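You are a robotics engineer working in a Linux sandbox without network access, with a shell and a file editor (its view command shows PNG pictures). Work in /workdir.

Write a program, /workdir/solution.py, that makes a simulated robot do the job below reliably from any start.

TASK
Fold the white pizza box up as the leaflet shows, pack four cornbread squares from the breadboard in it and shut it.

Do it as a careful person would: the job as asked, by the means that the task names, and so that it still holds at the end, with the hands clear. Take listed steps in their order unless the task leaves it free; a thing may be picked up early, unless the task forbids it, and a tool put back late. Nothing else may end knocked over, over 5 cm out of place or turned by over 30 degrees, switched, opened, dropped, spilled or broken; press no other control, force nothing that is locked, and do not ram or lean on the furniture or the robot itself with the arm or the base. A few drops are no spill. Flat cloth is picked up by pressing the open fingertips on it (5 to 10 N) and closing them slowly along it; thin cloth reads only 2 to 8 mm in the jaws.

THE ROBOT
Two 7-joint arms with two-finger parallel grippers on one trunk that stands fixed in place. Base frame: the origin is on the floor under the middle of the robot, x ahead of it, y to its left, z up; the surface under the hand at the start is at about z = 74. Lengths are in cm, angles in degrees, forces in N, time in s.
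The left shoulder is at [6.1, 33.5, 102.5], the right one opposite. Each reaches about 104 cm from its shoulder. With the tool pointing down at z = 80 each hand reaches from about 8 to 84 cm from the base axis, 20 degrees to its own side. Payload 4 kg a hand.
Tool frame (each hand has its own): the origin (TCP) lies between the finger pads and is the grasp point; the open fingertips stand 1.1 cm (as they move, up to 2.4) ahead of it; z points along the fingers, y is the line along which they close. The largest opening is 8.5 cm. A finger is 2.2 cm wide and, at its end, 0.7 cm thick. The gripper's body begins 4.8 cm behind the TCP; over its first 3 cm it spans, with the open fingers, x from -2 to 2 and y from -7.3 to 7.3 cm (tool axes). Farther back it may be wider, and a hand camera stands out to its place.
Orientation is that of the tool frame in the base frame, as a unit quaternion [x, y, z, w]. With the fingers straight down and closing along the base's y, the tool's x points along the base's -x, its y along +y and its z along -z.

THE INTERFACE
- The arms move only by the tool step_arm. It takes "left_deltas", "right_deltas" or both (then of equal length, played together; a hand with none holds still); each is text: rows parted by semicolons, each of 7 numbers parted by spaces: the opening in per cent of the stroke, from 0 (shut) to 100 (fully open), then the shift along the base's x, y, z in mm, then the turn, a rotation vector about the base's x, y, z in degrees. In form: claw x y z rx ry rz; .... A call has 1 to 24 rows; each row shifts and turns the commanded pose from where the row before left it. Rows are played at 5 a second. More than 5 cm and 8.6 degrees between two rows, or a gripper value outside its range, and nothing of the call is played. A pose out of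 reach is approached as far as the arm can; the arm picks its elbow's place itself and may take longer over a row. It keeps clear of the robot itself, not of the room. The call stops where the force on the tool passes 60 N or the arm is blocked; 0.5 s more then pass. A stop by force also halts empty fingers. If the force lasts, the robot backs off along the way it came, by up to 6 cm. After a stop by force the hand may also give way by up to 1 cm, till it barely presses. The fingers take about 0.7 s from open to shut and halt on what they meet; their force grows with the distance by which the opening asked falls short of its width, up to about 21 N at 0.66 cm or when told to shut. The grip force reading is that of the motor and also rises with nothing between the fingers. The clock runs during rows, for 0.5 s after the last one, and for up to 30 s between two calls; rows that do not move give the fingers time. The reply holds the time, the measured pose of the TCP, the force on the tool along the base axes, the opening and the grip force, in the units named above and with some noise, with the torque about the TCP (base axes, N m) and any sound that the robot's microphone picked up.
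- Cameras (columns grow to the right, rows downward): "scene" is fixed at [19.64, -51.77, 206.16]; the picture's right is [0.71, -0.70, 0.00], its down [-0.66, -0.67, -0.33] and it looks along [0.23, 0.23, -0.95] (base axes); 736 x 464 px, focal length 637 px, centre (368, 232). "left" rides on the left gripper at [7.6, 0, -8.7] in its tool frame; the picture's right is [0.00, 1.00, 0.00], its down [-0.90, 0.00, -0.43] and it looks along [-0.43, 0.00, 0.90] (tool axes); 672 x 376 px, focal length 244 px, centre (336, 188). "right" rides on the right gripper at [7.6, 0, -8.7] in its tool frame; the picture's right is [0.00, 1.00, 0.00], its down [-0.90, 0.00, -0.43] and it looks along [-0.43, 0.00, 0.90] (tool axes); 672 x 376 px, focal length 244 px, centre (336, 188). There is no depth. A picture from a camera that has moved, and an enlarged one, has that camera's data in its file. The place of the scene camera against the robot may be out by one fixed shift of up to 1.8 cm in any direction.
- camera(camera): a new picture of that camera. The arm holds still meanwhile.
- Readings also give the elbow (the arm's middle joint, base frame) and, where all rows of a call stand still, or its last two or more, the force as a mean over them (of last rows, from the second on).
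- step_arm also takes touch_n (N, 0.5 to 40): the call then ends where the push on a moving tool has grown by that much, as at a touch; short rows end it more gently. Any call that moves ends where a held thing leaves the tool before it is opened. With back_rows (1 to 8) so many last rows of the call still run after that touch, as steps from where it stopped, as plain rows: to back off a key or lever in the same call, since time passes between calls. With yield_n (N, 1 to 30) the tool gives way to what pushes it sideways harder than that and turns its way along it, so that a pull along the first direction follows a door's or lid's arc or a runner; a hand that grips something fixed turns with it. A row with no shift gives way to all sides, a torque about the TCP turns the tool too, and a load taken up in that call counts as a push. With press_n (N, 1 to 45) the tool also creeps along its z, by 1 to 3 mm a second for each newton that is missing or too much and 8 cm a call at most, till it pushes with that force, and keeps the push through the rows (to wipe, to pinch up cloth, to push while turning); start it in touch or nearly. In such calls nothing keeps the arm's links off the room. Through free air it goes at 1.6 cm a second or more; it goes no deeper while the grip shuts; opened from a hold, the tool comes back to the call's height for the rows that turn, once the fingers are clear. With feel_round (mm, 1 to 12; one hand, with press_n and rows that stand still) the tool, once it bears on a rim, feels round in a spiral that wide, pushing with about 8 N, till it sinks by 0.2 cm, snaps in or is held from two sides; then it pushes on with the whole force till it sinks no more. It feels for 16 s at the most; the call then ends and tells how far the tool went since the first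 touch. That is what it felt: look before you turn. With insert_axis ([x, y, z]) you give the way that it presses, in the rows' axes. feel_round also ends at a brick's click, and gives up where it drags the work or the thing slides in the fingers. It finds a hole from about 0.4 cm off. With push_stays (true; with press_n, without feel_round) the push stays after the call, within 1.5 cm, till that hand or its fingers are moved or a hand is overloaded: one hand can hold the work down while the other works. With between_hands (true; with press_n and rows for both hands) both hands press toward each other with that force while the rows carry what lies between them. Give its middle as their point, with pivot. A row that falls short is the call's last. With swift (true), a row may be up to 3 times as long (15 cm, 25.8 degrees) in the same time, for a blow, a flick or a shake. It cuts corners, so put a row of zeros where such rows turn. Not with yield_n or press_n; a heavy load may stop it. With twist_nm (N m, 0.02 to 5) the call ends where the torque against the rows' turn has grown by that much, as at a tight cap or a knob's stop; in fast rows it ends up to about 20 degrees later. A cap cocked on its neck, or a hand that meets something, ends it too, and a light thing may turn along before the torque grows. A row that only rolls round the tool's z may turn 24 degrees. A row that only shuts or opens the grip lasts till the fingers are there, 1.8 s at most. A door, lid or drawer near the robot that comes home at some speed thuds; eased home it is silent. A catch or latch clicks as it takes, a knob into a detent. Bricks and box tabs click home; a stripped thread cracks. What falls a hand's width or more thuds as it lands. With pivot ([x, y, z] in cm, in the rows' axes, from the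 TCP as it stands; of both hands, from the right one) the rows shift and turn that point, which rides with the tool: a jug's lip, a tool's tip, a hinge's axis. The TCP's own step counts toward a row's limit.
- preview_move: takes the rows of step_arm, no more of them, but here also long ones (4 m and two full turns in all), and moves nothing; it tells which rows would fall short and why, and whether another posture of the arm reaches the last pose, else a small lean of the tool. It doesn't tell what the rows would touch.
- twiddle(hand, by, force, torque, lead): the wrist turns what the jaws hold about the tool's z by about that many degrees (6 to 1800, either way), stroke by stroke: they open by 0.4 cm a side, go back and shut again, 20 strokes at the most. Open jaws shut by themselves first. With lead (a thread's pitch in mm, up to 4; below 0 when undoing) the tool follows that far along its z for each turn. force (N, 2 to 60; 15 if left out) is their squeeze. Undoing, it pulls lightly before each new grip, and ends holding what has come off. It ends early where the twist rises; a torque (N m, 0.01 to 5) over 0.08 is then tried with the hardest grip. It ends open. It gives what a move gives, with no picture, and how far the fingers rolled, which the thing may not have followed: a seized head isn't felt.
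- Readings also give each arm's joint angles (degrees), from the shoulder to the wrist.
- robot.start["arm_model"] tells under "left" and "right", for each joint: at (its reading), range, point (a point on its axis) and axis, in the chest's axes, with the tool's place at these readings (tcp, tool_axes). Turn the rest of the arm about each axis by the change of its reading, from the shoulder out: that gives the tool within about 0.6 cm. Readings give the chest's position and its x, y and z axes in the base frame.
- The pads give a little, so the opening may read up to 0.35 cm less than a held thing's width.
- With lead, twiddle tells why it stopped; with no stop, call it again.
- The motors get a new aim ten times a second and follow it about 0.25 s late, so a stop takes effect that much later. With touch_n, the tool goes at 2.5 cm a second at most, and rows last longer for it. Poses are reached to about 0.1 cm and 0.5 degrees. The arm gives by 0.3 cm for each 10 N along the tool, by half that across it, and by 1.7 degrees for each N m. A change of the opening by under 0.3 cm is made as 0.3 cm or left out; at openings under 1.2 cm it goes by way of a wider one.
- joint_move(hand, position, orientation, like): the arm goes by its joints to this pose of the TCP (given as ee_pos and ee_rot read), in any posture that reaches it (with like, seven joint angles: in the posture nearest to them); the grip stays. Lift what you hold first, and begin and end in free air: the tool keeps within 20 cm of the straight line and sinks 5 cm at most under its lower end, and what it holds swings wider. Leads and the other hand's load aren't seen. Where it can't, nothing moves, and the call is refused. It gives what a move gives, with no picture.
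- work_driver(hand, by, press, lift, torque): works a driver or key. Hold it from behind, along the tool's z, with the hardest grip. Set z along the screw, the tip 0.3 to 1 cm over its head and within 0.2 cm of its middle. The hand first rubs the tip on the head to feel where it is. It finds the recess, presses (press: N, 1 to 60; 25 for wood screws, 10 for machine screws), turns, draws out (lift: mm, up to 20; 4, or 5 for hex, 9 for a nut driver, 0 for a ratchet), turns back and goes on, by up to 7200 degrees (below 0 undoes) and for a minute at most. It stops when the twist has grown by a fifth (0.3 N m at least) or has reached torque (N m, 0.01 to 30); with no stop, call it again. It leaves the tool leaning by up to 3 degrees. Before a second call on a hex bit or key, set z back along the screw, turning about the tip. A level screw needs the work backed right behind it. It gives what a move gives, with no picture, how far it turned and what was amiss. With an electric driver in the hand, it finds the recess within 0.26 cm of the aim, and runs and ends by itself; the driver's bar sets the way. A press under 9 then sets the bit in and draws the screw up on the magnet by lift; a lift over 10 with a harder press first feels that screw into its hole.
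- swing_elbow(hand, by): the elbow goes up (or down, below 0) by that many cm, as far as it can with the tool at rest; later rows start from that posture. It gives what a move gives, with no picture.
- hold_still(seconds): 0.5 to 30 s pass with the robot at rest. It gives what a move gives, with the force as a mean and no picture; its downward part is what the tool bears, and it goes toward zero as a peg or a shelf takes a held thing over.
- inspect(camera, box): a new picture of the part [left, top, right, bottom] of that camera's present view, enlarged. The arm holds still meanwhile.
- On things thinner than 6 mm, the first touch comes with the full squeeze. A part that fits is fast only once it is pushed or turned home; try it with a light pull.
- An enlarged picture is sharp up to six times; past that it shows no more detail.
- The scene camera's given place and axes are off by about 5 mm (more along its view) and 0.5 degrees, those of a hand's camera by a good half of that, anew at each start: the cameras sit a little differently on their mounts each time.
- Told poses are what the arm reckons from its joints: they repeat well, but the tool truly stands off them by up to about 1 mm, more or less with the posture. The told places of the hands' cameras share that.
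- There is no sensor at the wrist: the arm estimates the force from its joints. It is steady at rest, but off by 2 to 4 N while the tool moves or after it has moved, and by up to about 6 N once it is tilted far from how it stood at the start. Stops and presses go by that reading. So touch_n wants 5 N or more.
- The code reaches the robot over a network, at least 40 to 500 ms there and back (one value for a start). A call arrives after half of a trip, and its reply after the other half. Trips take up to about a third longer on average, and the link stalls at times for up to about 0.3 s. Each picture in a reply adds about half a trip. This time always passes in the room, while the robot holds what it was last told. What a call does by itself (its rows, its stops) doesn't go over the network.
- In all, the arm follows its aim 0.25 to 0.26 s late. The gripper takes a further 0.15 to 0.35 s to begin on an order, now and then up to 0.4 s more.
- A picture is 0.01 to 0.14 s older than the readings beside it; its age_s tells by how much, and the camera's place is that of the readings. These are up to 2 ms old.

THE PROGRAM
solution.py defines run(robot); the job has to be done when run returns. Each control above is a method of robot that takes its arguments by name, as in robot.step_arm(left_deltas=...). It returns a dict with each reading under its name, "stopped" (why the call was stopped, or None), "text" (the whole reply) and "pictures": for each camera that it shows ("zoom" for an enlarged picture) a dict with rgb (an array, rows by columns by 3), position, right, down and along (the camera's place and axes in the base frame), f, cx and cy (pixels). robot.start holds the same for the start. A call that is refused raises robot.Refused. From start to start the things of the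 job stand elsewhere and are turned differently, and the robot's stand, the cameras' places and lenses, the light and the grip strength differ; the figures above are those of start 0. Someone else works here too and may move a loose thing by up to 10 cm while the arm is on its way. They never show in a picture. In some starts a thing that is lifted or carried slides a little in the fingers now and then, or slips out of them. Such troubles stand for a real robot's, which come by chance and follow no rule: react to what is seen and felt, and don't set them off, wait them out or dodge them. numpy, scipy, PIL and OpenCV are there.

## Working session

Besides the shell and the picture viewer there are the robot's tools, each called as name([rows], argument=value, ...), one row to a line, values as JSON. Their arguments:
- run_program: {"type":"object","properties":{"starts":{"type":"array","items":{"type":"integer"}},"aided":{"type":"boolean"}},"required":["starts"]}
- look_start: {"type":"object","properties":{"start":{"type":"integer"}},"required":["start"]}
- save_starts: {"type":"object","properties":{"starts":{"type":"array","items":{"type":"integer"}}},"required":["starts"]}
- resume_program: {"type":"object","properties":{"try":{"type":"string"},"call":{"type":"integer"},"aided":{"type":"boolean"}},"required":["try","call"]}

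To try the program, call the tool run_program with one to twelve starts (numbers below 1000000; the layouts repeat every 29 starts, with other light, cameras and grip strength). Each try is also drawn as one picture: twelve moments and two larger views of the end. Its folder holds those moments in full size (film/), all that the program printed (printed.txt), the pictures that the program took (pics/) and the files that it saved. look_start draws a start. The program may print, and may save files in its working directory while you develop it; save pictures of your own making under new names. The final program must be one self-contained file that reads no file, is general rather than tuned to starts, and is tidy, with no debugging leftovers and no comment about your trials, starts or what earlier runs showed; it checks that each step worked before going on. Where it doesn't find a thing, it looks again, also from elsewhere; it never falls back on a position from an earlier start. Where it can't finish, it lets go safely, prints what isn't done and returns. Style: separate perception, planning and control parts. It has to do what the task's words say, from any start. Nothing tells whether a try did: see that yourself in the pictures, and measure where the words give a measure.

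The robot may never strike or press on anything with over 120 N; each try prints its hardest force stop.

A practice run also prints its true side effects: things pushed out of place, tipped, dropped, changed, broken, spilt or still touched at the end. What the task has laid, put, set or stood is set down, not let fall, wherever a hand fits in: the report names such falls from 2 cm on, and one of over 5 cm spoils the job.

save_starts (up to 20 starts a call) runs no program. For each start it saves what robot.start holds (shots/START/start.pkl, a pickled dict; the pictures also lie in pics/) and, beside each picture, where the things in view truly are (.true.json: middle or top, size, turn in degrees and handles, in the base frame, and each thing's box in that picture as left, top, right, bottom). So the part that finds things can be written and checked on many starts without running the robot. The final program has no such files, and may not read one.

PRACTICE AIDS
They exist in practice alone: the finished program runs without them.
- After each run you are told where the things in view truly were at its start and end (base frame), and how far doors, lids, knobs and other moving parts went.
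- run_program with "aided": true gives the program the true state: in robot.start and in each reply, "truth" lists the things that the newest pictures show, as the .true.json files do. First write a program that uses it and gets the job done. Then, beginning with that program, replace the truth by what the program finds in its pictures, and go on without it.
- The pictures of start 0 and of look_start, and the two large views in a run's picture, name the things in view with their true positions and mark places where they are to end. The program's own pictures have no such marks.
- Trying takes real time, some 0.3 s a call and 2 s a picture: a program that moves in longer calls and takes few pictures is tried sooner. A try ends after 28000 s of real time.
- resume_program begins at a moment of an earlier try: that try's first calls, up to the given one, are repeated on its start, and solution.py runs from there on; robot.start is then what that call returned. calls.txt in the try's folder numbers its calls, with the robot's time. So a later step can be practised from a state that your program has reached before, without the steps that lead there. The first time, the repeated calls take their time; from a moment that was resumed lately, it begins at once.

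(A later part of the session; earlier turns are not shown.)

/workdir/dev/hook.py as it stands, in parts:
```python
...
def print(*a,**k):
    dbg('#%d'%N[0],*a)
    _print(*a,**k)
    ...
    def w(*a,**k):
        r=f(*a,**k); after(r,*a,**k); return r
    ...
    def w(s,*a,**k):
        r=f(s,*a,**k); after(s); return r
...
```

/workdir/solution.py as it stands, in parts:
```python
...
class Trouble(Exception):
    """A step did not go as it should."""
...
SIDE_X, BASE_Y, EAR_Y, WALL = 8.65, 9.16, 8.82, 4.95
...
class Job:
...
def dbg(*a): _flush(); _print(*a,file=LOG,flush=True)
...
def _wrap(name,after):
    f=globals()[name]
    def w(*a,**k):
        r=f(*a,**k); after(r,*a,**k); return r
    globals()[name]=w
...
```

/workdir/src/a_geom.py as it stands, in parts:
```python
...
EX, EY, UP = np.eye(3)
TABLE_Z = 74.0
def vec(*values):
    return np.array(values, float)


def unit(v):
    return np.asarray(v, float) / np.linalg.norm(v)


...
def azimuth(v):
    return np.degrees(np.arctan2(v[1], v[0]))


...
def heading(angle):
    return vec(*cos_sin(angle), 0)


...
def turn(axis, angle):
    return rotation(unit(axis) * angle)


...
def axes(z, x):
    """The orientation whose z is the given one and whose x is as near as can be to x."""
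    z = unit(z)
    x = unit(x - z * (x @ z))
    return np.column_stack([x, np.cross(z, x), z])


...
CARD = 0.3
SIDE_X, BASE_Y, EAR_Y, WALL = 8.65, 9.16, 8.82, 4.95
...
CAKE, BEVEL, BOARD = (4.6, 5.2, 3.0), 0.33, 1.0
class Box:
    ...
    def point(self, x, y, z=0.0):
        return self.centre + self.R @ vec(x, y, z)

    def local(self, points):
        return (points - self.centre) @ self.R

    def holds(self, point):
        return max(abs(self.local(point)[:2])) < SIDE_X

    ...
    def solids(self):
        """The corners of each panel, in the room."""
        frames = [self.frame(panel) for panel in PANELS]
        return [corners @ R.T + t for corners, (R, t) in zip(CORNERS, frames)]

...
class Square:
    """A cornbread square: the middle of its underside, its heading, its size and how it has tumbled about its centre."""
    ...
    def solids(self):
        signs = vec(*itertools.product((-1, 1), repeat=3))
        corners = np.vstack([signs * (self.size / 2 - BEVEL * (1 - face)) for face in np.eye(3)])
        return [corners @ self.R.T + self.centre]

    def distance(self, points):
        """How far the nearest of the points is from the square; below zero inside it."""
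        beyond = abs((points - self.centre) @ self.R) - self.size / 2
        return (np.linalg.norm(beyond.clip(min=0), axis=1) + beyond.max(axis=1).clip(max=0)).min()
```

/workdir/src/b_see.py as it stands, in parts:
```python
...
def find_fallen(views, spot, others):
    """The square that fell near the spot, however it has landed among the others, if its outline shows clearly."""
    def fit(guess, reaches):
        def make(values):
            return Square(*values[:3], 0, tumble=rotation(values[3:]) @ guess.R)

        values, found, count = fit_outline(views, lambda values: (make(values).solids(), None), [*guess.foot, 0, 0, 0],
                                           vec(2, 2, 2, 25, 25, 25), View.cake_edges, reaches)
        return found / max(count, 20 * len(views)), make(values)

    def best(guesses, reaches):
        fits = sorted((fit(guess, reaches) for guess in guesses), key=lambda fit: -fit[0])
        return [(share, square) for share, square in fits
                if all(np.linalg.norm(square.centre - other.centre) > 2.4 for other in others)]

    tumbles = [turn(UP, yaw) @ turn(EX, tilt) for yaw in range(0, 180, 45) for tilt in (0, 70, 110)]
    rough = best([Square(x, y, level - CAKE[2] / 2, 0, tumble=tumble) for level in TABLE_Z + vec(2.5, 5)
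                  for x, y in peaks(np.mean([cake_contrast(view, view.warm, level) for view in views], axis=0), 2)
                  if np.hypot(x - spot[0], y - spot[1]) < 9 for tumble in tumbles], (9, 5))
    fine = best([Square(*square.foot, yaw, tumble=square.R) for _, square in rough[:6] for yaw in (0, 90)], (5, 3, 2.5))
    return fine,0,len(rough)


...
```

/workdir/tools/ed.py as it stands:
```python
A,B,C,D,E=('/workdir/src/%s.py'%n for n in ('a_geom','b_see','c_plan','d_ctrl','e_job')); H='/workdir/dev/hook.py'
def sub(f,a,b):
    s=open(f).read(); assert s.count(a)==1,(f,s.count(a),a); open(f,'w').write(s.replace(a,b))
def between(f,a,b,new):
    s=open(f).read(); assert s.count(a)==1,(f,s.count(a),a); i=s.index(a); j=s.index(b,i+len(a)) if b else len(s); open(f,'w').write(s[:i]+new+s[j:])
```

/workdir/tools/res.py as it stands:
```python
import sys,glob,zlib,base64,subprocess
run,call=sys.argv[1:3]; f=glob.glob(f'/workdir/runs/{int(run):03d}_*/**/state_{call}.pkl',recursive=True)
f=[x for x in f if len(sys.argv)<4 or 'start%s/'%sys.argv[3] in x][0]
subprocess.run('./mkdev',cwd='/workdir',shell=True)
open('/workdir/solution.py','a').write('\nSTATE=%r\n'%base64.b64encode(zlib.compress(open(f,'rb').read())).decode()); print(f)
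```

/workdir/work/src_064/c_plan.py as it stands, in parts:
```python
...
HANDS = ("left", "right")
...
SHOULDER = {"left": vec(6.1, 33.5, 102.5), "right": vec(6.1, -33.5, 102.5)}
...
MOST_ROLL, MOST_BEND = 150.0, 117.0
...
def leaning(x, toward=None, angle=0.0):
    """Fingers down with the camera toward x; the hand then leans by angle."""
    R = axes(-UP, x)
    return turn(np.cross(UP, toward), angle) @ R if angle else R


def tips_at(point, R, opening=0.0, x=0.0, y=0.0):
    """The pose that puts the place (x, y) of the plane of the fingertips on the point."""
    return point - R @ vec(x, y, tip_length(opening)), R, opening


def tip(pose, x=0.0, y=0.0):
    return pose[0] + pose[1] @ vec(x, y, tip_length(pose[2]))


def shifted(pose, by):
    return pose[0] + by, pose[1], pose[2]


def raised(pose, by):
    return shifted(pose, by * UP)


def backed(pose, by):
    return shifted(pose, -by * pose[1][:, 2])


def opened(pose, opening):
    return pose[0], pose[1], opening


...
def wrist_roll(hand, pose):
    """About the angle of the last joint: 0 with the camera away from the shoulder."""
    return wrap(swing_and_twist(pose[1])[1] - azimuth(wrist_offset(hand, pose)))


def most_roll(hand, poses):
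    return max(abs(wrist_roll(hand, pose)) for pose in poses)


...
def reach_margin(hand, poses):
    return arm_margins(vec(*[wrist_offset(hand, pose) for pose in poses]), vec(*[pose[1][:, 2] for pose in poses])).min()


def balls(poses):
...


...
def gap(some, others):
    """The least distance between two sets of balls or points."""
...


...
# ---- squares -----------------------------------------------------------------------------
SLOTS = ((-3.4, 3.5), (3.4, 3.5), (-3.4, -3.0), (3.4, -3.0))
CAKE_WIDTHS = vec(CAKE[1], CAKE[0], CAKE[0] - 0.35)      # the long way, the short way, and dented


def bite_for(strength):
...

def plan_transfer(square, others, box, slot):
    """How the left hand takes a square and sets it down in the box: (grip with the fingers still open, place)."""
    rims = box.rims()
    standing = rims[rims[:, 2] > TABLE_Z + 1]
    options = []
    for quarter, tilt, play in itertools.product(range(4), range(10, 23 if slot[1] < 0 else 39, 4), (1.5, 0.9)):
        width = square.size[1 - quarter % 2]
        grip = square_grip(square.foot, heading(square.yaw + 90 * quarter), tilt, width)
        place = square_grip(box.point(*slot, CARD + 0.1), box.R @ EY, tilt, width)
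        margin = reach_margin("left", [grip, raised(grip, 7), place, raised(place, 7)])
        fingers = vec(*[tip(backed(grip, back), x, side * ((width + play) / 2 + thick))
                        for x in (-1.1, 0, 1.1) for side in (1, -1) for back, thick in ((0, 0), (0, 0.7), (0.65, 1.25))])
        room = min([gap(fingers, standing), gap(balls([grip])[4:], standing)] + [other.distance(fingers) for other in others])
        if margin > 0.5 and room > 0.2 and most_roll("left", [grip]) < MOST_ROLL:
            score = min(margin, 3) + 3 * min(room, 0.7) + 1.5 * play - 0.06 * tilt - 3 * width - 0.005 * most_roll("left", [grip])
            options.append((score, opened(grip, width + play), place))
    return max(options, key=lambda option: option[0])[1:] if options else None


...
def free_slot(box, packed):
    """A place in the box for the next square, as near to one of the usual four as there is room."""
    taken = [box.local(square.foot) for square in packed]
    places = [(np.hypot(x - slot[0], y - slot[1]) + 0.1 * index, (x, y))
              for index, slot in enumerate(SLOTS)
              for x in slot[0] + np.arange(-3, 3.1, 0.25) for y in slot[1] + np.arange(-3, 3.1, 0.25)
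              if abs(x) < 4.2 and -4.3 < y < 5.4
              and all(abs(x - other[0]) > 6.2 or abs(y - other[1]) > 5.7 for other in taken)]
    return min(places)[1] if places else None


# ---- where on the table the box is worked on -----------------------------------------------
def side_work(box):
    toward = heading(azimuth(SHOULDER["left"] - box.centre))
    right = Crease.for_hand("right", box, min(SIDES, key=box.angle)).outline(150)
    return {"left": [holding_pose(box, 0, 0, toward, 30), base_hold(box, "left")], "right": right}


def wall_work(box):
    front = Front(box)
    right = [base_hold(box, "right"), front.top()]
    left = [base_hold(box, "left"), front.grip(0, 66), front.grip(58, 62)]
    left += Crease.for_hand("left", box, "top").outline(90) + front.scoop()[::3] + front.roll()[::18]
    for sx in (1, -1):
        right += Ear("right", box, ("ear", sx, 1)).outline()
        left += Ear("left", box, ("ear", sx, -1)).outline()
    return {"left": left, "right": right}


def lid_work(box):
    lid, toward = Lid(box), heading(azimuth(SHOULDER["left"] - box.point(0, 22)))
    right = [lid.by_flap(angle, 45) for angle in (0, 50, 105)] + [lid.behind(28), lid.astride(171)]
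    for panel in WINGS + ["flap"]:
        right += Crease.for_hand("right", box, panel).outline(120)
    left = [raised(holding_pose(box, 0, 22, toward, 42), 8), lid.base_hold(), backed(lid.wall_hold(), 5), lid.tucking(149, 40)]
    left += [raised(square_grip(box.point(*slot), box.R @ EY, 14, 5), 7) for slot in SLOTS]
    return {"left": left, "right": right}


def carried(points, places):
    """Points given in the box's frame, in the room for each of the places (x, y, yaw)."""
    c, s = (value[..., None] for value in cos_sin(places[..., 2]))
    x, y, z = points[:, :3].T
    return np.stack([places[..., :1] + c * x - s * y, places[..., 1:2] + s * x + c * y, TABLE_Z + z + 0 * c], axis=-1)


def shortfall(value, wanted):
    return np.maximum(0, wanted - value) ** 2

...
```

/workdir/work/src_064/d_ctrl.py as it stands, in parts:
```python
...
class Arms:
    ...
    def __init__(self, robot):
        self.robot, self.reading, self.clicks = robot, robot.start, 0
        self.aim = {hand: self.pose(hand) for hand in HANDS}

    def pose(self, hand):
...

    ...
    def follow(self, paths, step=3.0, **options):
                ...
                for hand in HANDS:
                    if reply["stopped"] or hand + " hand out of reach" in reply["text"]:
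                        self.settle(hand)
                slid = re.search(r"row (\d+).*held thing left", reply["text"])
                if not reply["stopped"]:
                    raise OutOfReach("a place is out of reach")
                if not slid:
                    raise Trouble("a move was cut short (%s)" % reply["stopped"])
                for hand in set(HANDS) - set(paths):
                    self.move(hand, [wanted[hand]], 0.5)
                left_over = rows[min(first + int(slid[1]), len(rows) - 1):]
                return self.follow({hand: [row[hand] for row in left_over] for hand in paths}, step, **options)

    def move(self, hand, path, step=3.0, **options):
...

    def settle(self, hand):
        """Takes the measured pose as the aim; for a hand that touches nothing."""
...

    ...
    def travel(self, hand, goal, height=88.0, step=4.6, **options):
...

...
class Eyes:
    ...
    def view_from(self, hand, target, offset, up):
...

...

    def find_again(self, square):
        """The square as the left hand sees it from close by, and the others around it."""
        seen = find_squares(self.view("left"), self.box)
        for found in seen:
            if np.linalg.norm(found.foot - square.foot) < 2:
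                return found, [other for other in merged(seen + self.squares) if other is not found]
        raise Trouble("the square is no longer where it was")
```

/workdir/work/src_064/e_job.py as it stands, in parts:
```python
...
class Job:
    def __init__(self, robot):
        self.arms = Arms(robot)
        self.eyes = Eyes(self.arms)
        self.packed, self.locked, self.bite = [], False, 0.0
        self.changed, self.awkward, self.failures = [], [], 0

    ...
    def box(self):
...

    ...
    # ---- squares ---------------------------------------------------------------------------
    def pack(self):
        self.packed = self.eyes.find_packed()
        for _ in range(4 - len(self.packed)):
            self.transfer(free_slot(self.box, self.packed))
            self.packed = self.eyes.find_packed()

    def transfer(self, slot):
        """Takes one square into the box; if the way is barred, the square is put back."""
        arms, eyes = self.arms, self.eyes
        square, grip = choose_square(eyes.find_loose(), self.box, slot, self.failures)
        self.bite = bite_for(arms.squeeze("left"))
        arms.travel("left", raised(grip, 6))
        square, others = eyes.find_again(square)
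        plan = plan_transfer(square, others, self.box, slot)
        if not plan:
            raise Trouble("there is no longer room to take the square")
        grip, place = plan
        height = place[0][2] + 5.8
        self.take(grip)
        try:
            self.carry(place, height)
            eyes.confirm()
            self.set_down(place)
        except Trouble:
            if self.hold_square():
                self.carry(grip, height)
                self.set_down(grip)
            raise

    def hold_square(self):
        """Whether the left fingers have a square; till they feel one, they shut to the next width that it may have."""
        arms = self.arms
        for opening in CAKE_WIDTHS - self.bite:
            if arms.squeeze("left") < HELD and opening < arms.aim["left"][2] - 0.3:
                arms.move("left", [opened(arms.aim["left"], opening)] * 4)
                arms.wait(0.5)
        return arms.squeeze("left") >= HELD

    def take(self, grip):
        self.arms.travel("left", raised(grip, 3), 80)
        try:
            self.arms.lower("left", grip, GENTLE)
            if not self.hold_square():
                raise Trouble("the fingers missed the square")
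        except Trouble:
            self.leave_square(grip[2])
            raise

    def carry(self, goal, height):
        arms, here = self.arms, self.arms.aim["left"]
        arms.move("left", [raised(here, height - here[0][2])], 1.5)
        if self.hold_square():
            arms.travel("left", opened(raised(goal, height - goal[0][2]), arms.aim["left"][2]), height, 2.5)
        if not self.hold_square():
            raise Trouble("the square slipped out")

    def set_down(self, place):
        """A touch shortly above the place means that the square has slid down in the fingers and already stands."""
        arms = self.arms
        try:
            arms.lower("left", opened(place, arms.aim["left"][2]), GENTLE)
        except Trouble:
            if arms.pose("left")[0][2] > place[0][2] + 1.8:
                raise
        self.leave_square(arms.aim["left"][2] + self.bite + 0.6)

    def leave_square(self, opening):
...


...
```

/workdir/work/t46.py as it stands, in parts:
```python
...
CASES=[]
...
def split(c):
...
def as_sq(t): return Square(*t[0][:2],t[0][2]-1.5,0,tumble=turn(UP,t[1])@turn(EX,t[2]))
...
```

```bash
cd /workdir && python3 - <<'E'
import sys; sys.path.insert(0,'tools')
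from ed import *
sub(B,"    return fine,0,len(rough)\n","    return fine[0][1] if fine and fine[0][0] > 0.5 else None\n")
sub(C,'''def plan_transfer(square, others, box, slot):
    """How the left hand takes a square and sets it down in the box: (grip with the fingers still open, place)."""
    rims = box.rims()
    standing = rims[rims[:, 2] > TABLE_Z + 1]
    options = []
''','''def finger_points(pose, play, profile):
    """Points on both fingers when they are open by so much more."""
    return vec(*[tip(backed(pose, back), x, side * ((pose[2] + play) / 2 + thick))
                 for x in (-1.1, 0, 1.1) for side in (1, -1) for back, thick in profile])


def standing_rims(box):
    rims = box.rims()
    return rims[rims[:, 2] > TABLE_Z + 1]


def plan_transfer(square, others, box, slot):
    """How the left hand takes a square and sets it down in the box: (grip with the fingers still open, place)."""
    standing, options = standing_rims(box), []
''')
sub(C,'''        fingers = vec(*[tip(backed(grip, back), x, side * ((width + play) / 2 + thick))
                        for x in (-1.1, 0, 1.1) for side in (1, -1) for back, thick in ((0, 0), (0, 0.7), (0.65, 1.25))])
''','''        fingers = finger_points(grip, play, FINGER[:3])
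''')
sub(C,'''# the long way, the short way, and dented
''','''# the long way, the short way, and dented
FINGER = ((0, 0), (0, 0.7), (0.65, 1.25), (2.5, 0), (2.5, 1.3), (4.2, 2.9))      # cm behind its tip, and out from its pad
''')
sub(C,'''    return min(places)[1] if places else None

''','''    return min(places)[1] if places else None


def landed_well(square, box, slot):
    """Whether a fallen square lies flat on the ground and, if that is in the box, in its slot."""
    in_the_way = box.holds(square.centre) and np.linalg.norm(box.local(square.centre)[:2] - slot) > 1.2
    return square.tilt() < 20 and square.foot[2] < TABLE_Z + BOARD + 1 and not in_the_way


def plan_retrieval(square, others, home, box):
    """How the left hand takes a fallen square and turns it so that it comes to lie flat where it came from: (grip, place)."""
    walls = [Square(*box.point(x, y), box.yaw, (long, wide, WALL + CARD)) for x, y, long, wide in (
        (0, -EAR_Y, 2 * SIDE_X, 1), (0, EAR_Y, 2 * SIDE_X, CARD), (SIDE_X, 0, CARD, 2 * EAR_Y), (-SIDE_X, 0, CARD, 2 * EAR_Y))]
    obstacles = np.vstack([standing_rims(box)] + [other.solids()[0] for other in others])

    def holding(held, R, width):
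        return tips_at(held.centre + 0.3 * R[:, 2], R, width)

    def merit(pose, play, ground):
        fingers, body = finger_points(pose, play, FINGER), balls([pose, backed(pose, 5)])
        body = body[body[:, 3] > 2]
        room = min([gap(body, obstacles), (body[:, 2] - body[:, 3]).min() - TABLE_Z - BOARD, fingers[:, 2].min() - ground]
                   + [block.distance(fingers) for block in others + walls])
        margin = reach_margin("left", [pose, backed(pose, 7), raised(pose, RETRIEVAL_Z - pose[0][2])])
        possible = margin > 0.5 and room > 0.15 and most_roll("left", [pose]) < MOST_ROLL
        return min(margin, 3) + 4 * min(room, 0.7) + 1.5 * play if possible else -np.inf

    options = []
    for index, sign, tilt in itertools.product((0, 1), (1, -1), range(-20, 41, 10)):
        across, width = sign * square.R[:, index], square.size[index]
        if abs(across[2]) > 0.6:
            continue
        down = across * across[2] - UP
        grip = holding(square, axes(down, np.cross(across, down)) @ turn(EY, tilt), width)
        ease, play = max((merit(grip, play, square.solids()[0][:, 2].min()), play) for play in (1.5, 0.9))
        for direction, lean in itertools.product(range(0, 360, 30), range(-20, 51, 10)) if ease > -np.inf else ():
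            R = leaning(heading(direction), -heading(direction), lean)
            laid = Square(*home.foot, 0, tumble=R @ grip[1].T @ square.R)
            if laid.tilt() < 45:
                place = raised(holding(laid, R, width), home.foot[2] + 0.3 - laid.solids()[0][:, 2].min())
                score = ease + merit(place, 0.9, home.foot[2]) - 0.08 * laid.tilt() - 0.02 * (abs(tilt) + abs(lean)) - 2 * width
                options += [(score, opened(grip, width + play), place)] * int(score > -np.inf)
    return max(options, key=lambda option: option[0])[1:] if options else None

''')
sub(C,'''SLOTS = ((-3.4, 3.5), (3.4, 3.5), (-3.4, -3.0), (3.4, -3.0))
''','''SLOTS = ((-3.4, 3.5), (3.4, 3.5), (-3.4, -3.0), (3.4, -3.0))
RETRIEVAL_Z = TABLE_Z + 11.5                             # from here a square clears the walls, however it is held
''')
sub(D,'''        self.robot, self.reading, self.clicks = robot, robot.start, 0
''','''        self.robot, self.reading, self.clicks, self.lost_at = robot, robot.start, 0, None
''')
sub(D,'''                for hand in set(HANDS) - set(paths):
''','''                self.lost_at = self.pose("left")[0]
                for hand in set(HANDS) - set(paths):
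''')
sub(D,'''    def find_again(self, square):
''','''    def find_fallen(self, spot, others):
        spot, ahead = vec(*spot[:2], TABLE_Z), unit((spot - SHOULDER["left"]) * (1, 1, 0))
        aside = 11 * np.cross(UP, ahead)
        return find_fallen([self.view_from("left", spot, 30 * UP + offset, ahead) for offset in (aside, -10 * ahead, -aside, 0)],
                           spot, others)

    def find_again(self, square):
''')
sub(E,"self.packed, self.locked, self.bite = [], False, 0.0","self.packed, self.astray, self.locked, self.bite = [], None, False, 0.0")
sub(E,'''    def pack(self):
''','''    def pack(self):
        if self.astray and self.failures < 5:
            self.retrieve(*self.astray)
''')
sub(E,'''        self.take(grip)
        try:
            self.carry(place, height)
''','''        self.take(grip)
        self.astray = (square, slot, others + self.packed)
        try:
            self.carry(place, height)
''')
sub(E,'''    def hold_square(self):
''','''    def retrieve(self, home, slot, others):
        """Looks for a square that has slipped out; unless it has landed well, it is laid back where it came from."""
        for spot in (self.arms.lost_at, home.foot, home.foot):
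            square = self.eyes.find_fallen(spot, others)
            plan = square and not landed_well(square, self.box, slot) and plan_retrieval(square, others, home, self.box)
            if not plan:
                break
            grip, place = plan
            self.arms.travel("left", backed(grip, 7))
            self.take(grip, -grip[1][:, 2])
            self.carry(place, RETRIEVAL_Z)
            self.set_down(place)
        self.astray = None

    def hold_square(self):
''')
sub(E,'''    def take(self, grip):
        self.arms.travel("left", raised(grip, 3), 80)
''','''    def take(self, grip, coming_from=UP):
        self.arms.move("left", [shifted(grip, 3 * coming_from)], 4.6)
        self.arms.settle("left")
''')
sub(E,'''        arms, here = self.arms, self.arms.aim["left"]
        arms.move("left", [raised(here, height - here[0][2])], 1.5)
''','''        arms, here = self.arms, self.arms.aim["left"]
        arms.lost_at = here[0]
        arms.move("left", [raised(here, height - here[0][2])], 1.5)
''')
sub(E,'''        self.leave_square(arms.aim["left"][2] + self.bite + 0.6)
''','''        self.astray = None
        self.leave_square(arms.aim["left"][2] + self.bite + 0.6)
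''')
E
grep -n "def take" -A12 src/e_job.py
```

```text
389:    def take(self, grip, coming_from=UP):
390-        self.arms.move("left", [shifted(grip, 3 * coming_from)], 4.6)
391-        self.arms.settle("left")
392-        try:
393-            self.arms.lower("left", grip, GENTLE)
394-            if not self.hold_square():
395-                raise Trouble("the fingers missed the square")
396-        except Trouble:
397-            self.leave_square(grip[2])
398-            raise
399-
400-    def carry(self, goal, height):
401-        arms, here = self.arms, self.arms.aim["left"]
```

```bash
cd /workdir && python3 - <<'E'
import sys; sys.path.insert(0,'tools')
from ed import *
sub(E,'''        self.arms.move("left", [shifted(grip, 3 * coming_from)], 4.6)
        self.arms.settle("left")
''','''        self.arms.travel("left", shifted(grip, 3 * coming_from), 80)
''')
E
cat > work/t47.py <<'E'
__name__='x'; exec(open('work/t46.py').read())
HOME={'065_start87':[(51.4,-3.2),(60.5,-2.5),(50.7,4.8)],'066_start87':[(51.4,-3.2),(60.5,-2.5),(50.7,4.8)],'068_start84':[(61.7,7.8),(69.7,7.0)],'069_start82':[(60.4,-1.8),(69.6,-2.9),(61.3,6.1)]}
def lean(p): return np.degrees(np.arccos(-p[1][2,2]))*(1 if p[1][2,0]>0 else -1)
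for c in CASES:
    t,o=split(c); others=[as_sq(q) for q in o]; sq=as_sq(t); box=c[4]['B']; home=Square(*HOME[c[0]][c[5]],75,0)
    t0=time.time(); p=plan_retrieval(sq,others,home,box)
    s='none'
    if p:
        g,pl=p; s='grip lean %.0f az %.0f open %.1f roll %.0f | place lean %.0f az %.0f z %.1f residual %.0f'%(lean(g),azimuth(g[1][:,0]),g[2],wrist_roll('left',g),lean(pl),azimuth(pl[1][:,0]),pl[0][2],Square(0,0,0,0,tumble=pl[1]@g[1].T@sq.R).tilt())
    print(c[0][:3],c[1],np.round(box.local(sq.centre),1),'well',landed_well(sq,box,SLOTS[0]),'%.1fs'%(time.time()-t0),s)
E
python3 work/t47.py
```

```text
065 wall in 0.8  [-3.8 -5.6  2.9] well False 0.5s grip lean -0 az 75 open 5.5 roll 121 | place lean 50 az -60 z 79.1 residual 40
065 wall out 0.8  [  5.2 -13.3   2.6] well False 1.0s grip lean -20 az 95 open 6.1 roll 134 | place lean 50 az -30 z 78.7 residual 20
065 on square 1.6  [-14.1 -25.3   5.5] well False 4.0s grip lean -0 az 110 open 6.1 roll 137 | place lean -0 az 0 z 78.6 residual 0
066 wall exact  [ -3.9 -11.4   3.2] well False 0.3s grip lean -10 az -89 open 6.1 roll -43 | place lean 50 az -120 z 78.4 residual 11
066 wall out 2  [  7.3 -13.6   2.6] well False 0.3s grip lean -20 az 104 open 6.1 roll 147 | place lean 50 az -30 z 78.7 residual 20
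066 on square 2.9  [-16.  -20.4   3.6] well False 0.3s grip lean -20 az 105 open 6.1 roll 127 | place lean 50 az 30 z 78.7 residual 20
068 place  [-3.3  3.2  1.8] well True 1.7s grip lean -10 az 89 open 6.1 roll 137 | place lean -10 az 0 z 78.6 residual 0
068 box on square 2.9  [-2.4 -2.3  2.9] well False 0.6s grip lean -20 az 94 open 6.1 roll 136 | place lean 50 az -60 z 78.7 residual 20
069 mid box  [ 0.4 -0.6  1.8] well False 3.3s grip lean -0 az -56 open 6.1 roll -4 | place lean -0 az 0 z 78.6 residual 0
069 box on square 0.4  [ 0.3 -0.8  4.8] well False 2.0s grip lean 10 az -68 open 6.1 roll -17 | place lean 10 az -30 z 78.6 residual 0
069 on square 3.6  [-18.8 -20.6   3.6] well False 0.3s grip lean -20 az 69 open 6.1 roll 89 | place lean 50 az 30 z 78.7 residual 20
```

```bash
cd /workdir && cat > dev/slip.py <<'E'

W=0.32-BASE_Y
_carry=Job.carry; _transfer=Job.transfer; ARMED=[False]; COUNT=[0]
def _t(s,slot):
    COUNT[0]+=1; ARMED[0]=True
    try: return _transfer(s,slot)
    finally: ARMED[0]=False
def _c(s,goal,height):
    if not (ARMED[0] and COUNT[0] in PLAN): return _carry(s,goal,height)
    ARMED[0]=False; name,where,yaw=PLAN[COUNT[0]]; arms=s.arms
    point=where(s.box,s.astray[2]); foot=tip(goal)
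    drop=shifted(goal,(point-foot)*(1,1,0)); drop=(drop[0],turn(UP,yaw)@drop[1],drop[2])
    _carry(s,drop,height); w=arms.aim['left'][2]
    arms.move('left',[opened(arms.aim['left'],5.3)]*4); arms.lost_at=arms.pose('left')[0]+vec(-1,-2,0); arms.move('left',[raised(arms.aim['left'],6)])
    dbg('DROPPED',name); raise Trouble('forced drop: '+name)
Job.transfer=_t; Job.carry=_c
_wrap('find_fallen',lambda r,*a: dbg('FALLEN',r and (np.round(r.centre,1).tolist(),round(r.tilt()),round(azimuth(r.R[:,0])%180)),'true',[(t['centre'],t['yaw'],t['tilt']) for t in TR.get('sq',[])]))
_lean=lambda p: round(np.degrees(np.arccos(-p[1][2,2]))*(1 if p[1][2,0]>0 else -1))
_wrap('plan_retrieval',lambda r,*a: dbg('RETRIEVAL',r and [(_lean(p),round(azimuth(p[1][:,0])),np.round(p[0],1).tolist(),p[2]) for p in r]))
E
cat > dev/slipA.py <<'E'
PLAN={1:('wall exact',lambda b,q:b.point(-3.5,W-0.2),8),3:('wall in',lambda b,q:b.point(3,W+0.8),-10),5:('on loose square',lambda b,q:q[0].foot+vec(1.2,0.5,0),20)}
E
python3 tools/res.py 62 369 87 && cat dev/slip.py dev/slipA.py >> solution.py && python3 -c "import ast;ast.parse(open('solution.py').read())"
```

```text
/workdir/runs/062_start87/state_369.pkl
```

resume_program(try="062_start87", call=369, aided=true)

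```text
start 87: the program ran to its end; ended at 1521 s after 328 calls; force stops 0; side effects: cornbread broken; cornbread broken; cornbread broken; picture: runs/070_start87/film.png
truly, at the start (base frame, cm): white pizza box middle [63.1, -27.6, 74.2], turned 161.0 degrees; cornbread square middle [50.7, 4.8, 76.5], turned 98.0 degrees; white pizza box inside top [63.1, -27.7, 74.3], turned 161.0 degrees; cornbread square middle [60.5, -2.5, 76.5], turned 97.0 degrees; cornbread square middle [51.3, -3.2, 76.5], turned 94.0 degrees; cornbread square middle [59.9, 5.5, 76.5], turned 92.0 degrees; white pizza box right back ear middle [48.9, -35.0, 74.2], turned to -0.0 degrees (shut 90.0, open 0.0); white pizza box back wall middle [59.4, -38.6, 74.2], turned to -0.1 degrees (shut 90.0, open 0.0); white pizza box right lid wing middle [46.2, -46.2, 74.1], turned to 0.0 degrees (shut 90.0, open 0.0); white pizza box right side middle [52.6, -24.0, 74.2], turned to -0.0 degrees (shut 90.0, open 0.0); white pizza box lid middle [55.9, -49.1, 74.1], turned to 0.1 degrees (shut 90.0, open 0.0); breadboard middle [55.6, 1.1, 74.5], turned 95.0 degrees; napkin middle [55.7, 22.2, 75.8], its own corners [[59.8, 24.4, 74.1], [65.3, 18.4, 74.1], [57.2, 13.3, 74.1], [44.6, 31.0, 74.1]], 29% lying open; white pizza box left back ear middle [70.0, -42.1, 74.2], turned to -0.0 degrees (shut 90.0, open 0.0); white pizza box left lid wing middle [65.4, -52.7, 74.1], turned to 0.0 degrees (shut 90.0, open 0.0); white pizza box left side middle [73.7, -31.1, 74.2], turned to -0.0 degrees (shut 90.0, open 0.0)
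truly, at the end (base frame, cm): white pizza box middle [47.7, -20.1, 74.1], turned 180.0 degrees; cornbread square middle [51.1, -23.4, 75.8], turned 180.0 degrees; white pizza box inside top [47.7, -20.3, 74.3], turned 180.0 degrees; cornbread square middle [44.4, -23.5, 75.8], turned 0.0 degrees; cornbread square middle [51.2, -17.0, 75.8], turned 180.0 degrees; cornbread square middle [60.1, 3.7, 76.5], turned 95.0 degrees; white pizza box lid flap middle [47.6, -46.8, 89.9], turned to 49.3 degrees (shut 90.0, open 0.0); white pizza box right lid wing middle [39.6, -39.0, 84.3], turned to 94.4 degrees (shut 90.0, open 0.0); white pizza box lid middle [47.7, -39.9, 82.6], turned to -0.3 degrees (shut 90.0, open 0.0); white pizza box left lid wing middle [55.7, -39.0, 84.3], turned to 94.2 degrees (shut 90.0, open 0.0); napkin middle [55.7, 22.2, 75.8], its own corners [[59.8, 24.4, 74.1], [65.3, 18.4, 74.1], [57.2, 13.3, 74.1], [44.6, 31.0, 74.1]], 29% lying open; white pizza box right back ear middle [41.7, -29.2, 76.7], turned to 84.4 degrees (shut 90.0, open 0.0); white pizza box back wall middle [47.7, -31.2, 75.7], turned to 38.5 degrees (shut 90.0, open 0.0); white pizza box left back ear middle [53.6, -29.2, 76.6], turned to 85.0 degrees (shut 90.0, open 0.0); breadboard middle [55.6, 1.1, 74.5], turned 95.0 degrees; white pizza box right side middle [39.0, -20.1, 76.6], turned to 88.7 degrees (shut 90.0, open 0.0)
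truly, parts that move: white pizza box right back ear turns from 90 (shut) to 0 (open) degrees: -0 at the start, -0 to 84.5 on the way, 84.4 at the end; white pizza box back wall turns from 90 (shut) to 0 (open) degrees: -0.1 at the start, -0.1 to 39 on the way, 38.5 at the end; white pizza box right lid wing turns from 90 (shut) to 0 (open) degrees: 0 at the start, 0 to 94.4 on the way, 94.4 at the end; white pizza box right side turns from 90 (shut) to 0 (open) degrees: -0 at the start, -0 to 88.7 on the way, 88.7 at the end; white pizza box lid turns from 90 (shut) to 0 (open) degrees: 0.1 at the start, -0.3 to 0.1 on the way, -0.3 at the end; white pizza box left back ear turns from 90 (shut) to 0 (open) degrees: -0 at the start, -0 to 85.1 on the way, 85 at the end; white pizza box left lid wing turns from 90 (shut) to 0 (open) degrees: 0 at the start, 0 to 94.2 on the way, 94.2 at the end; white pizza box left side turns from 90 (shut) to 0 (open) degrees: -0 at the start, -0 to 89.2 on the way, 89.2 at the end
Trying again, because forced drop: wall exact.
Trying again, because the fingers missed the square.
Trying again, because forced drop: on loose square.
Trying again, because the fingers missed the square.
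Trying again, because the fingers missed the square.
Trying again, because the fingers missed the square.
Trying again, because the fingers missed the square.
Stopped because the tries ran out. Not done: four squares are packed; the lid is shut.
END t=1521 calls=328 real=669
```

```bash
cd /workdir && cat > tools/sq <<'E'
#!/bin/sh
sed 's/ J\[[^]]*\]//; s/ \(bw\|fw\|iw\|l[a-z]*\|r[a-z]*\|wt\)=-\?[0-9]*//g; s/ | ([-0-9. ]*)/ |/; s/the commanded pose.*//' runs/$1/log.txt | awk -v a=${2:-0} -v b=${3:-9999} '{if(match($0,/^#[0-9]+/))n=substr($0,2,RLENGTH-1)+0} n>=a&&n<=b' | grep -E "${4:-.}" | cut -c1-${5:-210}
E
chmod +x tools/sq; tools/sq 070_start87 0 110 "DROP|FALLEN|RETR|take|carry|set_down|Trying|leave|SQ"
```

```text
#1 t=902 view_from/travel  | SQ[(50.7,4.8,76.5,98,0),(60.5,-2.5,76.5,97,0),(51.3,-3.2,76.5,94,0),(59.9,5.5,76.5,92,0)]
#7 t=911 take/travel L e(0,0,0) F(1,-1,0) w6.08/0 |
#8 t=914 take/lower L e(0,0,0) F(0,0,1) w6.08/0 |
#9 t=916 take/hold_square L e(0,0,0) F(0,0,1) w4.68/0 | SQ[(60.6,-2.7,76.5,98,0)]
#10 t=918 take/hold_square L e(0,0,0) F(0,0,1) w4.68/0 |
#11 t=919 take/hold_square L e(0,0,0) F(1,-1,3) w4.37/11 | SQ[(60.6,-2.7,76.5,97,0)]
#12 t=921 take/hold_square L e(0,0,0) F(2,-1,3) w4.37/11 |
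#13 t=922 _c/carry L e(0,0.1,0) F(-1,-2,-1) w4.37/12 | SQ[(60.6,-2.6,81.6,97,0)]
#14 t=926 carry/travel L e(0,0,0) F(0,0,-1) w4.37/11 | SQ[(51.1,-10.7,81.6,9,0)]
#15 t=928 transfer/_c L e(0,0,0) F(0,0,0) w5.28/0 | SQ[(51.5,-8.5,77.2,0,74)]
DROPPED wall exact
#22 Trying again, because forced drop: wall exact.
FALLEN ([51.4, -8.4, 77.3], 73, 1) true [([51.5, -8.5, 77.2], 0.0, 74), ([59.9, 5.5, 76.5], 92.0, 0), ([51.3, -3.2, 76.5], 94.0, 0), ([50.7, 4.8, 76.5], 98.0, 0)]
RETRIEVAL [(-20, 92, [51.5, -7.8, 79.1], np.float64(6.1)), (50, 0, [59.0, -2.7, 78.1], np.float64(4.6))]
#41 t=977 take/travel L e(0,0,0) F(-1,-2,1) w6.11/0 |
#42 t=981 take/lower L e(0,0,-0.1) F(-2,-1,0) w6.11/0 |
#43 t=982 take/hold_square L e(0,0,0) F(-1,0,-1) w4.73/0 | SQ[(51.4,-8.5,77.2,0,74)]
#44 t=984 take/hold_square L e(0,0,0) F(-1,0,0) w4.73/0 |
#45 t=986 take/hold_square L e(0,0,0) F(-2,-1,-1) w4.37/1 | SQ[(51.4,-8.6,77.1,0,73)] stopped in row 4 (left hand): the held thing left the tool; 
#46 t=987 take/hold_square L e(0,0,0) F(-2,-1,1) w4.16/1 | SQ[(51.4,-8.6,77.2,1,72)]
#47 t=988 take/hold_square L e(0,0,0) F(-2,-2,1) w4.16/1 |
#48 t=989 take/hold_square L e(0,0,0) F(-2,-2,1) w4.16/2 |
#49 t=991 take/hold_square L e(0,0,0) F(-2,-2,1) w4.00/11 |
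#50 t=992 take/hold_square L e(0,0,0) F(-2,-2,1) w4.00/11 |
#51 t=993 _c/carry L e(0,0,0) F(-2,0,0) w4.00/11 | SQ[(51.4,-8.6,83.6,1,73)]
#52 t=998 carry/travel L e(0,0,0) F(1,-2,0) w4.00/11 | SQ[(60.6,-2.7,84.1,89,3)]
#53 t=1004 set_down/lower L e(0.1,0,0) F(2,-1,-1) w3.95/10 | SQ[(60.6,-2.7,78.5,89,3)]
#54 t=1006 set_down/lower L e(0.1,0,0) F(2,-1,-1) w3.95/10 | SQ[(60.6,-2.6,76.6,89,3)]
#55 t=1008 set_down/leave_square L e(0,0,0.1) F(2,-1,-1) w4.91/0 | SQ[(60.6,-2.6,76.5,89,0)]
#56 t=1010 set_down/leave_square L e(0,0,0.1) F(0,-2,0) w4.91/0 |
FALLEN ([60.5, -2.6, 76.3], 10, 89) true [([60.6, -2.6, 76.5], -91.0, 0), ([59.9, 5.5, 76.5], 92.0, 0), ([51.3, -3.2, 76.5], 94.0, 0), ([50.7, 4.8, 76.5], 98.0, 0)]
#71 t=1038 take/travel L e(0,0,0) F(1,0,0) w6.11/0 |
#72 t=1042 take/lower L e(0,0.1,0) F(1,-1,1) w6.11/0 |
#73 t=1043 take/hold_square L e(0,0.1,0) F(1,-1,1) w4.73/0 |
#74 t=1044 take/hold_square L e(0,0.1,0) F(1,-1,1) w4.73/0 |
#75 t=1046 take/hold_square L e(0,0.1,0) F(1,-2,1) w4.16/2 | SQ[(60.5,-2.6,76.5,89,0)]
#76 t=1048 take/hold_square L e(0,0.1,0) F(1,-2,1) w4.16/1 |
#77 t=1050 take/hold_square L e(0,0.1,0) F(1,-1,1) w4.00/11 |
#78 t=1051 take/hold_square L e(0,0.1,0) F(1,-1,1) w4.00/11 |
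#79 t=1052 _c/carry L e(0,0.1,0) F(0,0,1) w4.00/10 | SQ[(60.6,-2.5,81.7,89,0)]
#80 t=1056 carry/travel L e(0,0,0) F(0,-1,-1) w4.00/10 | SQ[(51.2,-23.4,81.7,0,0)]
#82 t=1062 set_down/lower L e(0,0,0.1) F(0,-3,0) w4.00/10 | SQ[(51.2,-23.4,76.2,0,0)]
#83 t=1063 set_down/lower L e(0,0.1,0) F(1,0,0) w4.00/10 | SQ[(51.1,-23.4,75.9,0,0)]
#84 t=1065 set_down/leave_square L e(0,0.1,0) F(1,0,1) w4.91/0 | SQ[(51.1,-23.4,75.8,0,0)]
#85 t=1066 set_down/leave_square L e(0,0.1,0.1) F(-2,-1,0) w4.91/0 |
#92 t=1079 take/travel L e(0,0,0) F(0,0,0) w6.11/0 |
#93 t=1082 take/lower L e(0,0,0) F(0,-2,1) w6.11/0 |
#94 t=1084 take/hold_square L e(0,0,0) F(0,-2,1) w4.73/0 | SQ[(59.9,5.3,76.5,92,0)]
#95 t=1086 take/hold_square L e(0,0,0) F(0,-2,1) w4.73/0 |
#96 t=1088 take/hold_square L e(0,0,0) F(1,-2,1) w4.11/0 | SQ[(60.0,5.3,76.5,92,0)] stopped in row 4 (left hand): the held thing left the tool; 
#97 t=1089 take/hold_square L e(0,0,0) F(1,-2,1) w4.16/0 |
#98 t=1090 take/hold_square L e(0,0,0) F(1,-2,1) w4.16/0 |
#99 t=1091 take/hold_square L e(0,0,0) F(1,-2,1) w4.16/0 |
#100 t=1093 take/hold_square L e(0,0,0) F(0,-1,1) w3.95/5 | stopped in row 4 (left hand): the held thing left the tool; 
#101 t=1095 take/hold_square L e(0,0,0) F(0,-2,1) w3.95/0 | stopped in row 1 (left hand): the held thing left the tool; 
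#102 t=1096 take/hold_square L e(0,0,0.1) F(0,-2,0) w3.72/1 |
#103 t=1097 take/hold_square L e(0,0,0.1) F(0,-2,0) w3.72/1 |
#104 t=1098 take/hold_square L e(0,0,0.1) F(0,-2,0) w3.72/1 |
#105 t=1099 take/hold_square L e(0,0,0.1) F(0,-2,0) w3.72/1 |
#106 t=1101 take/leave_square L e(0,0,0.1) F(0,-2,0) w6.11/0 |
#107 t=1102 take/leave_square L e(0,0,0) F(0,-1,1) w6.11/0 |
#107 Trying again, because the fingers missed the square.
```

```bash
cd /workdir && grep -n "" runs/070_start87/calls.txt | sed -n '376,381p;410,418p;462,472p' | cut -c1-170; tools/sq 070_start87 0 330 "hold_square|Trying|DROP" 120 | sed -n '30,75p' | sed 's/ e([^)]*) F([^)]*)//; s/take.hold_square L//' | paste - - | cut -c1-200; grep -h "hold_square" runs/062_start87/log.txt | sed 's/ J\[.*//; s/ e([^)]*) F([^)]*)//; s/t=[0-9]* take.hold_square L//' | tr '\n' ' '
```

```text
376:376 911.0 s step_arm
377:377 914.5 s step_arm
378:378 916.4 s step_arm
379:379 917.5 s hold_still
380:380 919.4 s step_arm
381:381 920.6 s hold_still
410:410 977.3 s step_arm
411:411 980.6 s step_arm
412:412 982.4 s step_arm
413:413 983.6 s hold_still
414:414 985.7 s step_arm
415:415 986.6 s step_arm
416:416 987.5 s step_arm
417:417 988.7 s hold_still
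418:418 990.6 s step_arm
462:462 1082.4 s step_arm
463:463 1084.4 s step_arm
464:464 1085.7 s hold_still
465:465 1087.8 s step_arm
466:466 1088.7 s step_arm
467:467 1089.7 s step_arm
468:468 1090.8 s hold_still
469:469 1093.2 s step_arm
470:470 1094.8 s step_arm
471:471 1095.7 s step_arm
472:472 1096.6 s step_arm
#97 t=1089  w4.16/0 |	#98 t=1090  w4.16/0 |
#99 t=1091  w4.16/0 |	#100 t=1093  w3.95/5 | stopped in row 4 (left hand): the held thing left the tool; 
#101 t=1095  w3.95/0 | stopped in row 1 (left hand): the held thing left the tool; 	#102 t=1096  w3.72/1 |
#103 t=1097  w3.72/1 |	#104 t=1098  w3.72/1 |
#105 t=1099  w3.72/1 |	#107 Trying again, because the fingers missed the square.
#127 t=1143  w4.68/0 | SQ[(51.4,-3.3,76.5,94,0)]	#128 t=1145  w4.68/0 |
#129 t=1146  w4.37/12 |	#130 t=1148  w4.37/12 |
#146 t=1181  w4.76/0 | SQ[(50.7,4.6,76.5,98,0)]	#147 t=1182  w4.76/0 |
#148 t=1184  w4.37/12 | SQ[(50.8,4.6,76.5,98,0)]	#149 t=1185  w4.37/13 |
DROPPED on loose square	#154 t=1195 transfer/hold_square L w4.68/0 |
#155 t=1196 transfer/hold_square L w4.68/0 |	#156 t=1198 transfer/hold_square L w4.08/0 |
#157 t=1200 transfer/hold_square L w4.08/0 |	#158 t=1201 transfer/hold_square L w3.77/0 |
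#159 t=1202 transfer/hold_square L w3.77/0 |	#159 Trying again, because forced drop: on loose square.
#181 t=1252  w4.73/0 | SQ[(60.7,6.4,79.5,23,0),(59.9,5.3,76.5,93,0)]	#182 t=1253  w4.73/0 |
#183 t=1255  w4.37/11 | SQ[(60.7,6.4,79.5,22,0)]	#184 t=1256  w4.37/11 |
#207 t=1304  w4.73/0 | SQ[(50.6,4.5,76.5,90,0)]	#208 t=1305  w4.73/0 |
#209 t=1308  w4.11/2 | SQ[(50.6,4.4,76.5,90,0)] stopped in row 4 (left hand): the h	#210 t=1308  w4.11/2 |
#211 t=1309  w4.11/2 | SQ[(50.7,4.4,76.5,90,0)]	#212 t=1310  w4.11/2 |
#213 t=1313  w3.95/11 |	#214 t=1314  w3.95/11 |
#230 t=1347  w4.73/0 | SQ[(59.9,5.1,76.5,94,0)]	#231 t=1348  w4.73/0 |
#232 t=1350  w4.11/0 | SQ[(59.9,4.9,76.5,93,0)]	#233 t=1351  w4.11/0 |
#234 t=1353  w3.77/0 | SQ[(60.0,4.7,76.5,93,0)]	#235 t=1354  w3.77/1 |
#237 Trying again, because the fingers missed the square.	#257 t=1398  w4.73/0 |
#378  w4.68/0 #379  w4.68/0 #380  w4.37/11 #381  w4.37/11 #397  w4.73/0 #398  w4.73/0 #399  w4.32/13 #400  w4.32/13 #416  w4.73/0 #417  w4.73/0 #418  w4.32/14 #419  w4.32/14 #435  w4.73/0 #436  w4.73/0 #437  w4.32/9 #438  w4.32/8 #443 t=1046 carry/hold_square L w3.77/0 #444 t=1047 carry/hold_square L w3.77/0 #463  w4.73/0 #464  w4.73/0 #465  w4.29/10 #466  w4.29/10 
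```

```bash
cd /workdir && grep -o "L e[^ ]* F[^ ]* w0.0[0-9]/[0-9]*" runs/070_start87/log.txt | sed 's/.* w//' | sort | uniq -c; cat dev/g3.py; grep -v "^#" runs/058_start66/log.txt | cut -c1-200 | head -60
```

```text
      5 0.00/32
      1 0.00/34
     14 0.00/35
      6 0.00/36
def run(robot):
    F=open('log.txt','w'); a=Arms(robot); h='left'
    def show(): r=a.reading; return '%.2f/%.0f%s'%(r['left_grip_width'],r['left_gripper_force'],'!'*bool(r['stopped']))
    def cmd(ws,dz=0):
        a.call('step_arm',left_deltas='; '.join('%.4f 0 0 %.3f 0 0 0'%(100*w/8.5,dz*(-1)**i) for i,w in enumerate(ws))); a.aim[h]=opened(a.aim[h],ws[-1]); return show()
    def wait(): a.wait(0.5); return show()
    S={'%.2f'%w:(lambda w=w:(cmd([4.79]*4),cmd([w]*4))[1]) for w in WS}
    for (x,y,yaw),(name,act) in zip(((69.2,17.3,99),(68.4,25.2,95),(60.1,16.3,93),(59.3,24.2,98)),S.items()):
        g=square_grip(vec(x,y,75),heading(yaw-90),10,4.6)
        a.aim[h]=opened(a.aim[h],6.1); a.move(h,[raised(a.aim[h],6)]); a.travel(h,raised(opened(g,6.1),6),88); a.move(h,[opened(g,6.1)],1.0)
        print(name,*[act()+'>'+wait() for _ in range(12)],'probe',*[(cmd([5.0]*2),cmd([w]*3))[1] for w in (4.55,4.5,4.45)],file=F,flush=True); cmd([6.1]*2)
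4.15 4.36/4>4.36/4 4.39/1>4.39/1 4.36/0>4.36/1 4.36/1>4.36/1 4.46/0>4.46/1 4.39/1>4.39/1 4.36/1>4.36/1 4.19/0>4.19/0 4.19/1>4.19/1 4.19/0>4.19/0 4.19/0>4.19/0 4.19/0>4.19/0 probe 4.59/0 4.49/0 4.49/0
4.11 4.36/12>4.36/12 4.36/12>4.36/12 4.36/12>4.36/12 4.36/12>4.36/12 4.36/12>4.36/11 4.36/11>4.36/12 4.36/12>4.36/12 4.36/11>4.36/12 4.36/12>4.36/12 4.36/12>4.36/12 4.36/11>4.36/12 4.36/12>4.36/11 pro
4.07 4.32/10>4.32/11 4.32/12>4.32/12 4.32/12>4.32/12 4.32/12>4.32/12 4.32/12>4.32/12 4.32/11>4.32/12 4.32/12>4.32/11 4.32/12>4.32/11 4.32/11>4.32/12 4.32/12>4.32/12 4.32/12>4.32/12 4.32/11>4.32/12 pro
4.00 4.29/15>4.29/15 4.29/12>4.29/12 4.29/11>4.29/12 4.22/16>4.22/15 4.29/12>4.29/13 4.29/14>4.29/14 4.29/12>4.29/12 4.29/13>4.29/14 4.29/12>4.29/14 4.22/15>4.22/16 4.29/12>4.29/12 4.29/12>4.29/13 pro
```

```bash
cd /workdir && python3 - <<'E'
import re,glob
for f in sorted(glob.glob('runs/0[56][0-9]_start*/log.txt')):
    r=f.split('/')[1]
    if not (59<=int(r[:3])<=69): continue
    t=open(f).read()
    st=[int(x) for x in re.findall(r'L e\S+ F\S+ w0\.0\d/(\d+)',t)]
    g=re.findall(r'take/hold_square L e\S+ F\S+ w(\S+)',t)
    if g: print(r,'S',max(set(st),key=st.count) if st else None,' '.join(g[1::2]))
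E
```

```text
059_start66 S 35 4.92/12 4.72/0 4.36/10 4.75/0 4.36/10 4.69/0 4.36/12
060_start68 S 35 4.72/0 4.35/9 4.76/0 4.35/8 4.72/0 4.35/9 4.72/0 4.35/8
060_start69 S 27 4.76/0 4.41/8 4.72/0 4.41/8 4.76/0 4.41/8 4.76/0 4.41/8
060_start70 S 18 4.72/0 4.41/7 4.76/0 4.41/6 4.72/0 4.41/7 4.72/0 4.41/6
060_start71 S 30 4.75/0 4.40/10 4.69/0 4.40/10 4.73/0 4.36/10 4.75/0 4.40/11
060_start72 S 30 4.76/0 4.41/8 4.73/0 4.41/8 4.76/0 4.41/7 4.73/0 4.41/9
060_start73 S 14 4.73/0 4.44/7 4.76/0 4.44/8 4.81/0 4.44/8 4.76/0 4.41/8 4.81/0 4.44/8
060_start74 S 34 4.69/0 4.39/10 4.75/0 4.36/12 4.75/0 4.39/8 4.72/0 4.39/10
060_start75 S 25 4.75/0 4.41/7 4.79/0 4.41/8 4.67/0 4.37/8 4.75/0 4.41/7
060_start76 S 29 4.75/0 4.40/8 4.72/0 4.40/8 4.75/0 4.40/8 4.67/0 4.40/8
060_start77 S 19 4.79/0 4.45/8 4.76/0 4.45/8 4.73/0 4.45/7 4.73/0 4.45/7
060_start78 S 34 4.76/0 4.33/11 4.72/0 4.37/9 4.68/0 4.33/12 4.68/0 4.33/11
060_start79 S 11 5.00/7 5.00/8 4.77/0 4.41/8 4.77/0 4.43/7
062_start82 S 20 4.76/0 4.45/6 4.76/0 4.45/7 4.76/0 4.45/7 4.73/0 4.45/7
062_start84 S 25 4.72/0 4.35/9 4.72/0 4.35/10 4.67/0 4.35/10 4.75/0 4.35/8
062_start87 S 34 4.68/0 4.37/11 4.73/0 4.32/13 4.73/0 4.32/14 4.73/0 4.32/8 4.73/0 4.29/10
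065_start87 S 35 4.68/0 4.37/12 4.73/0 4.32/12 4.73/0 4.11/0 4.11/0 3.93/8
066_start87 S 35 4.68/0 4.37/11 4.73/0 4.37/12 4.73/0 4.29/11
068_start84 S 28 4.72/0 4.35/9 4.75/0 4.35/10 4.67/0 4.35/9
069_start82 S 24 4.76/0 4.48/7 4.76/0 4.45/8 4.76/0 4.45/7
```

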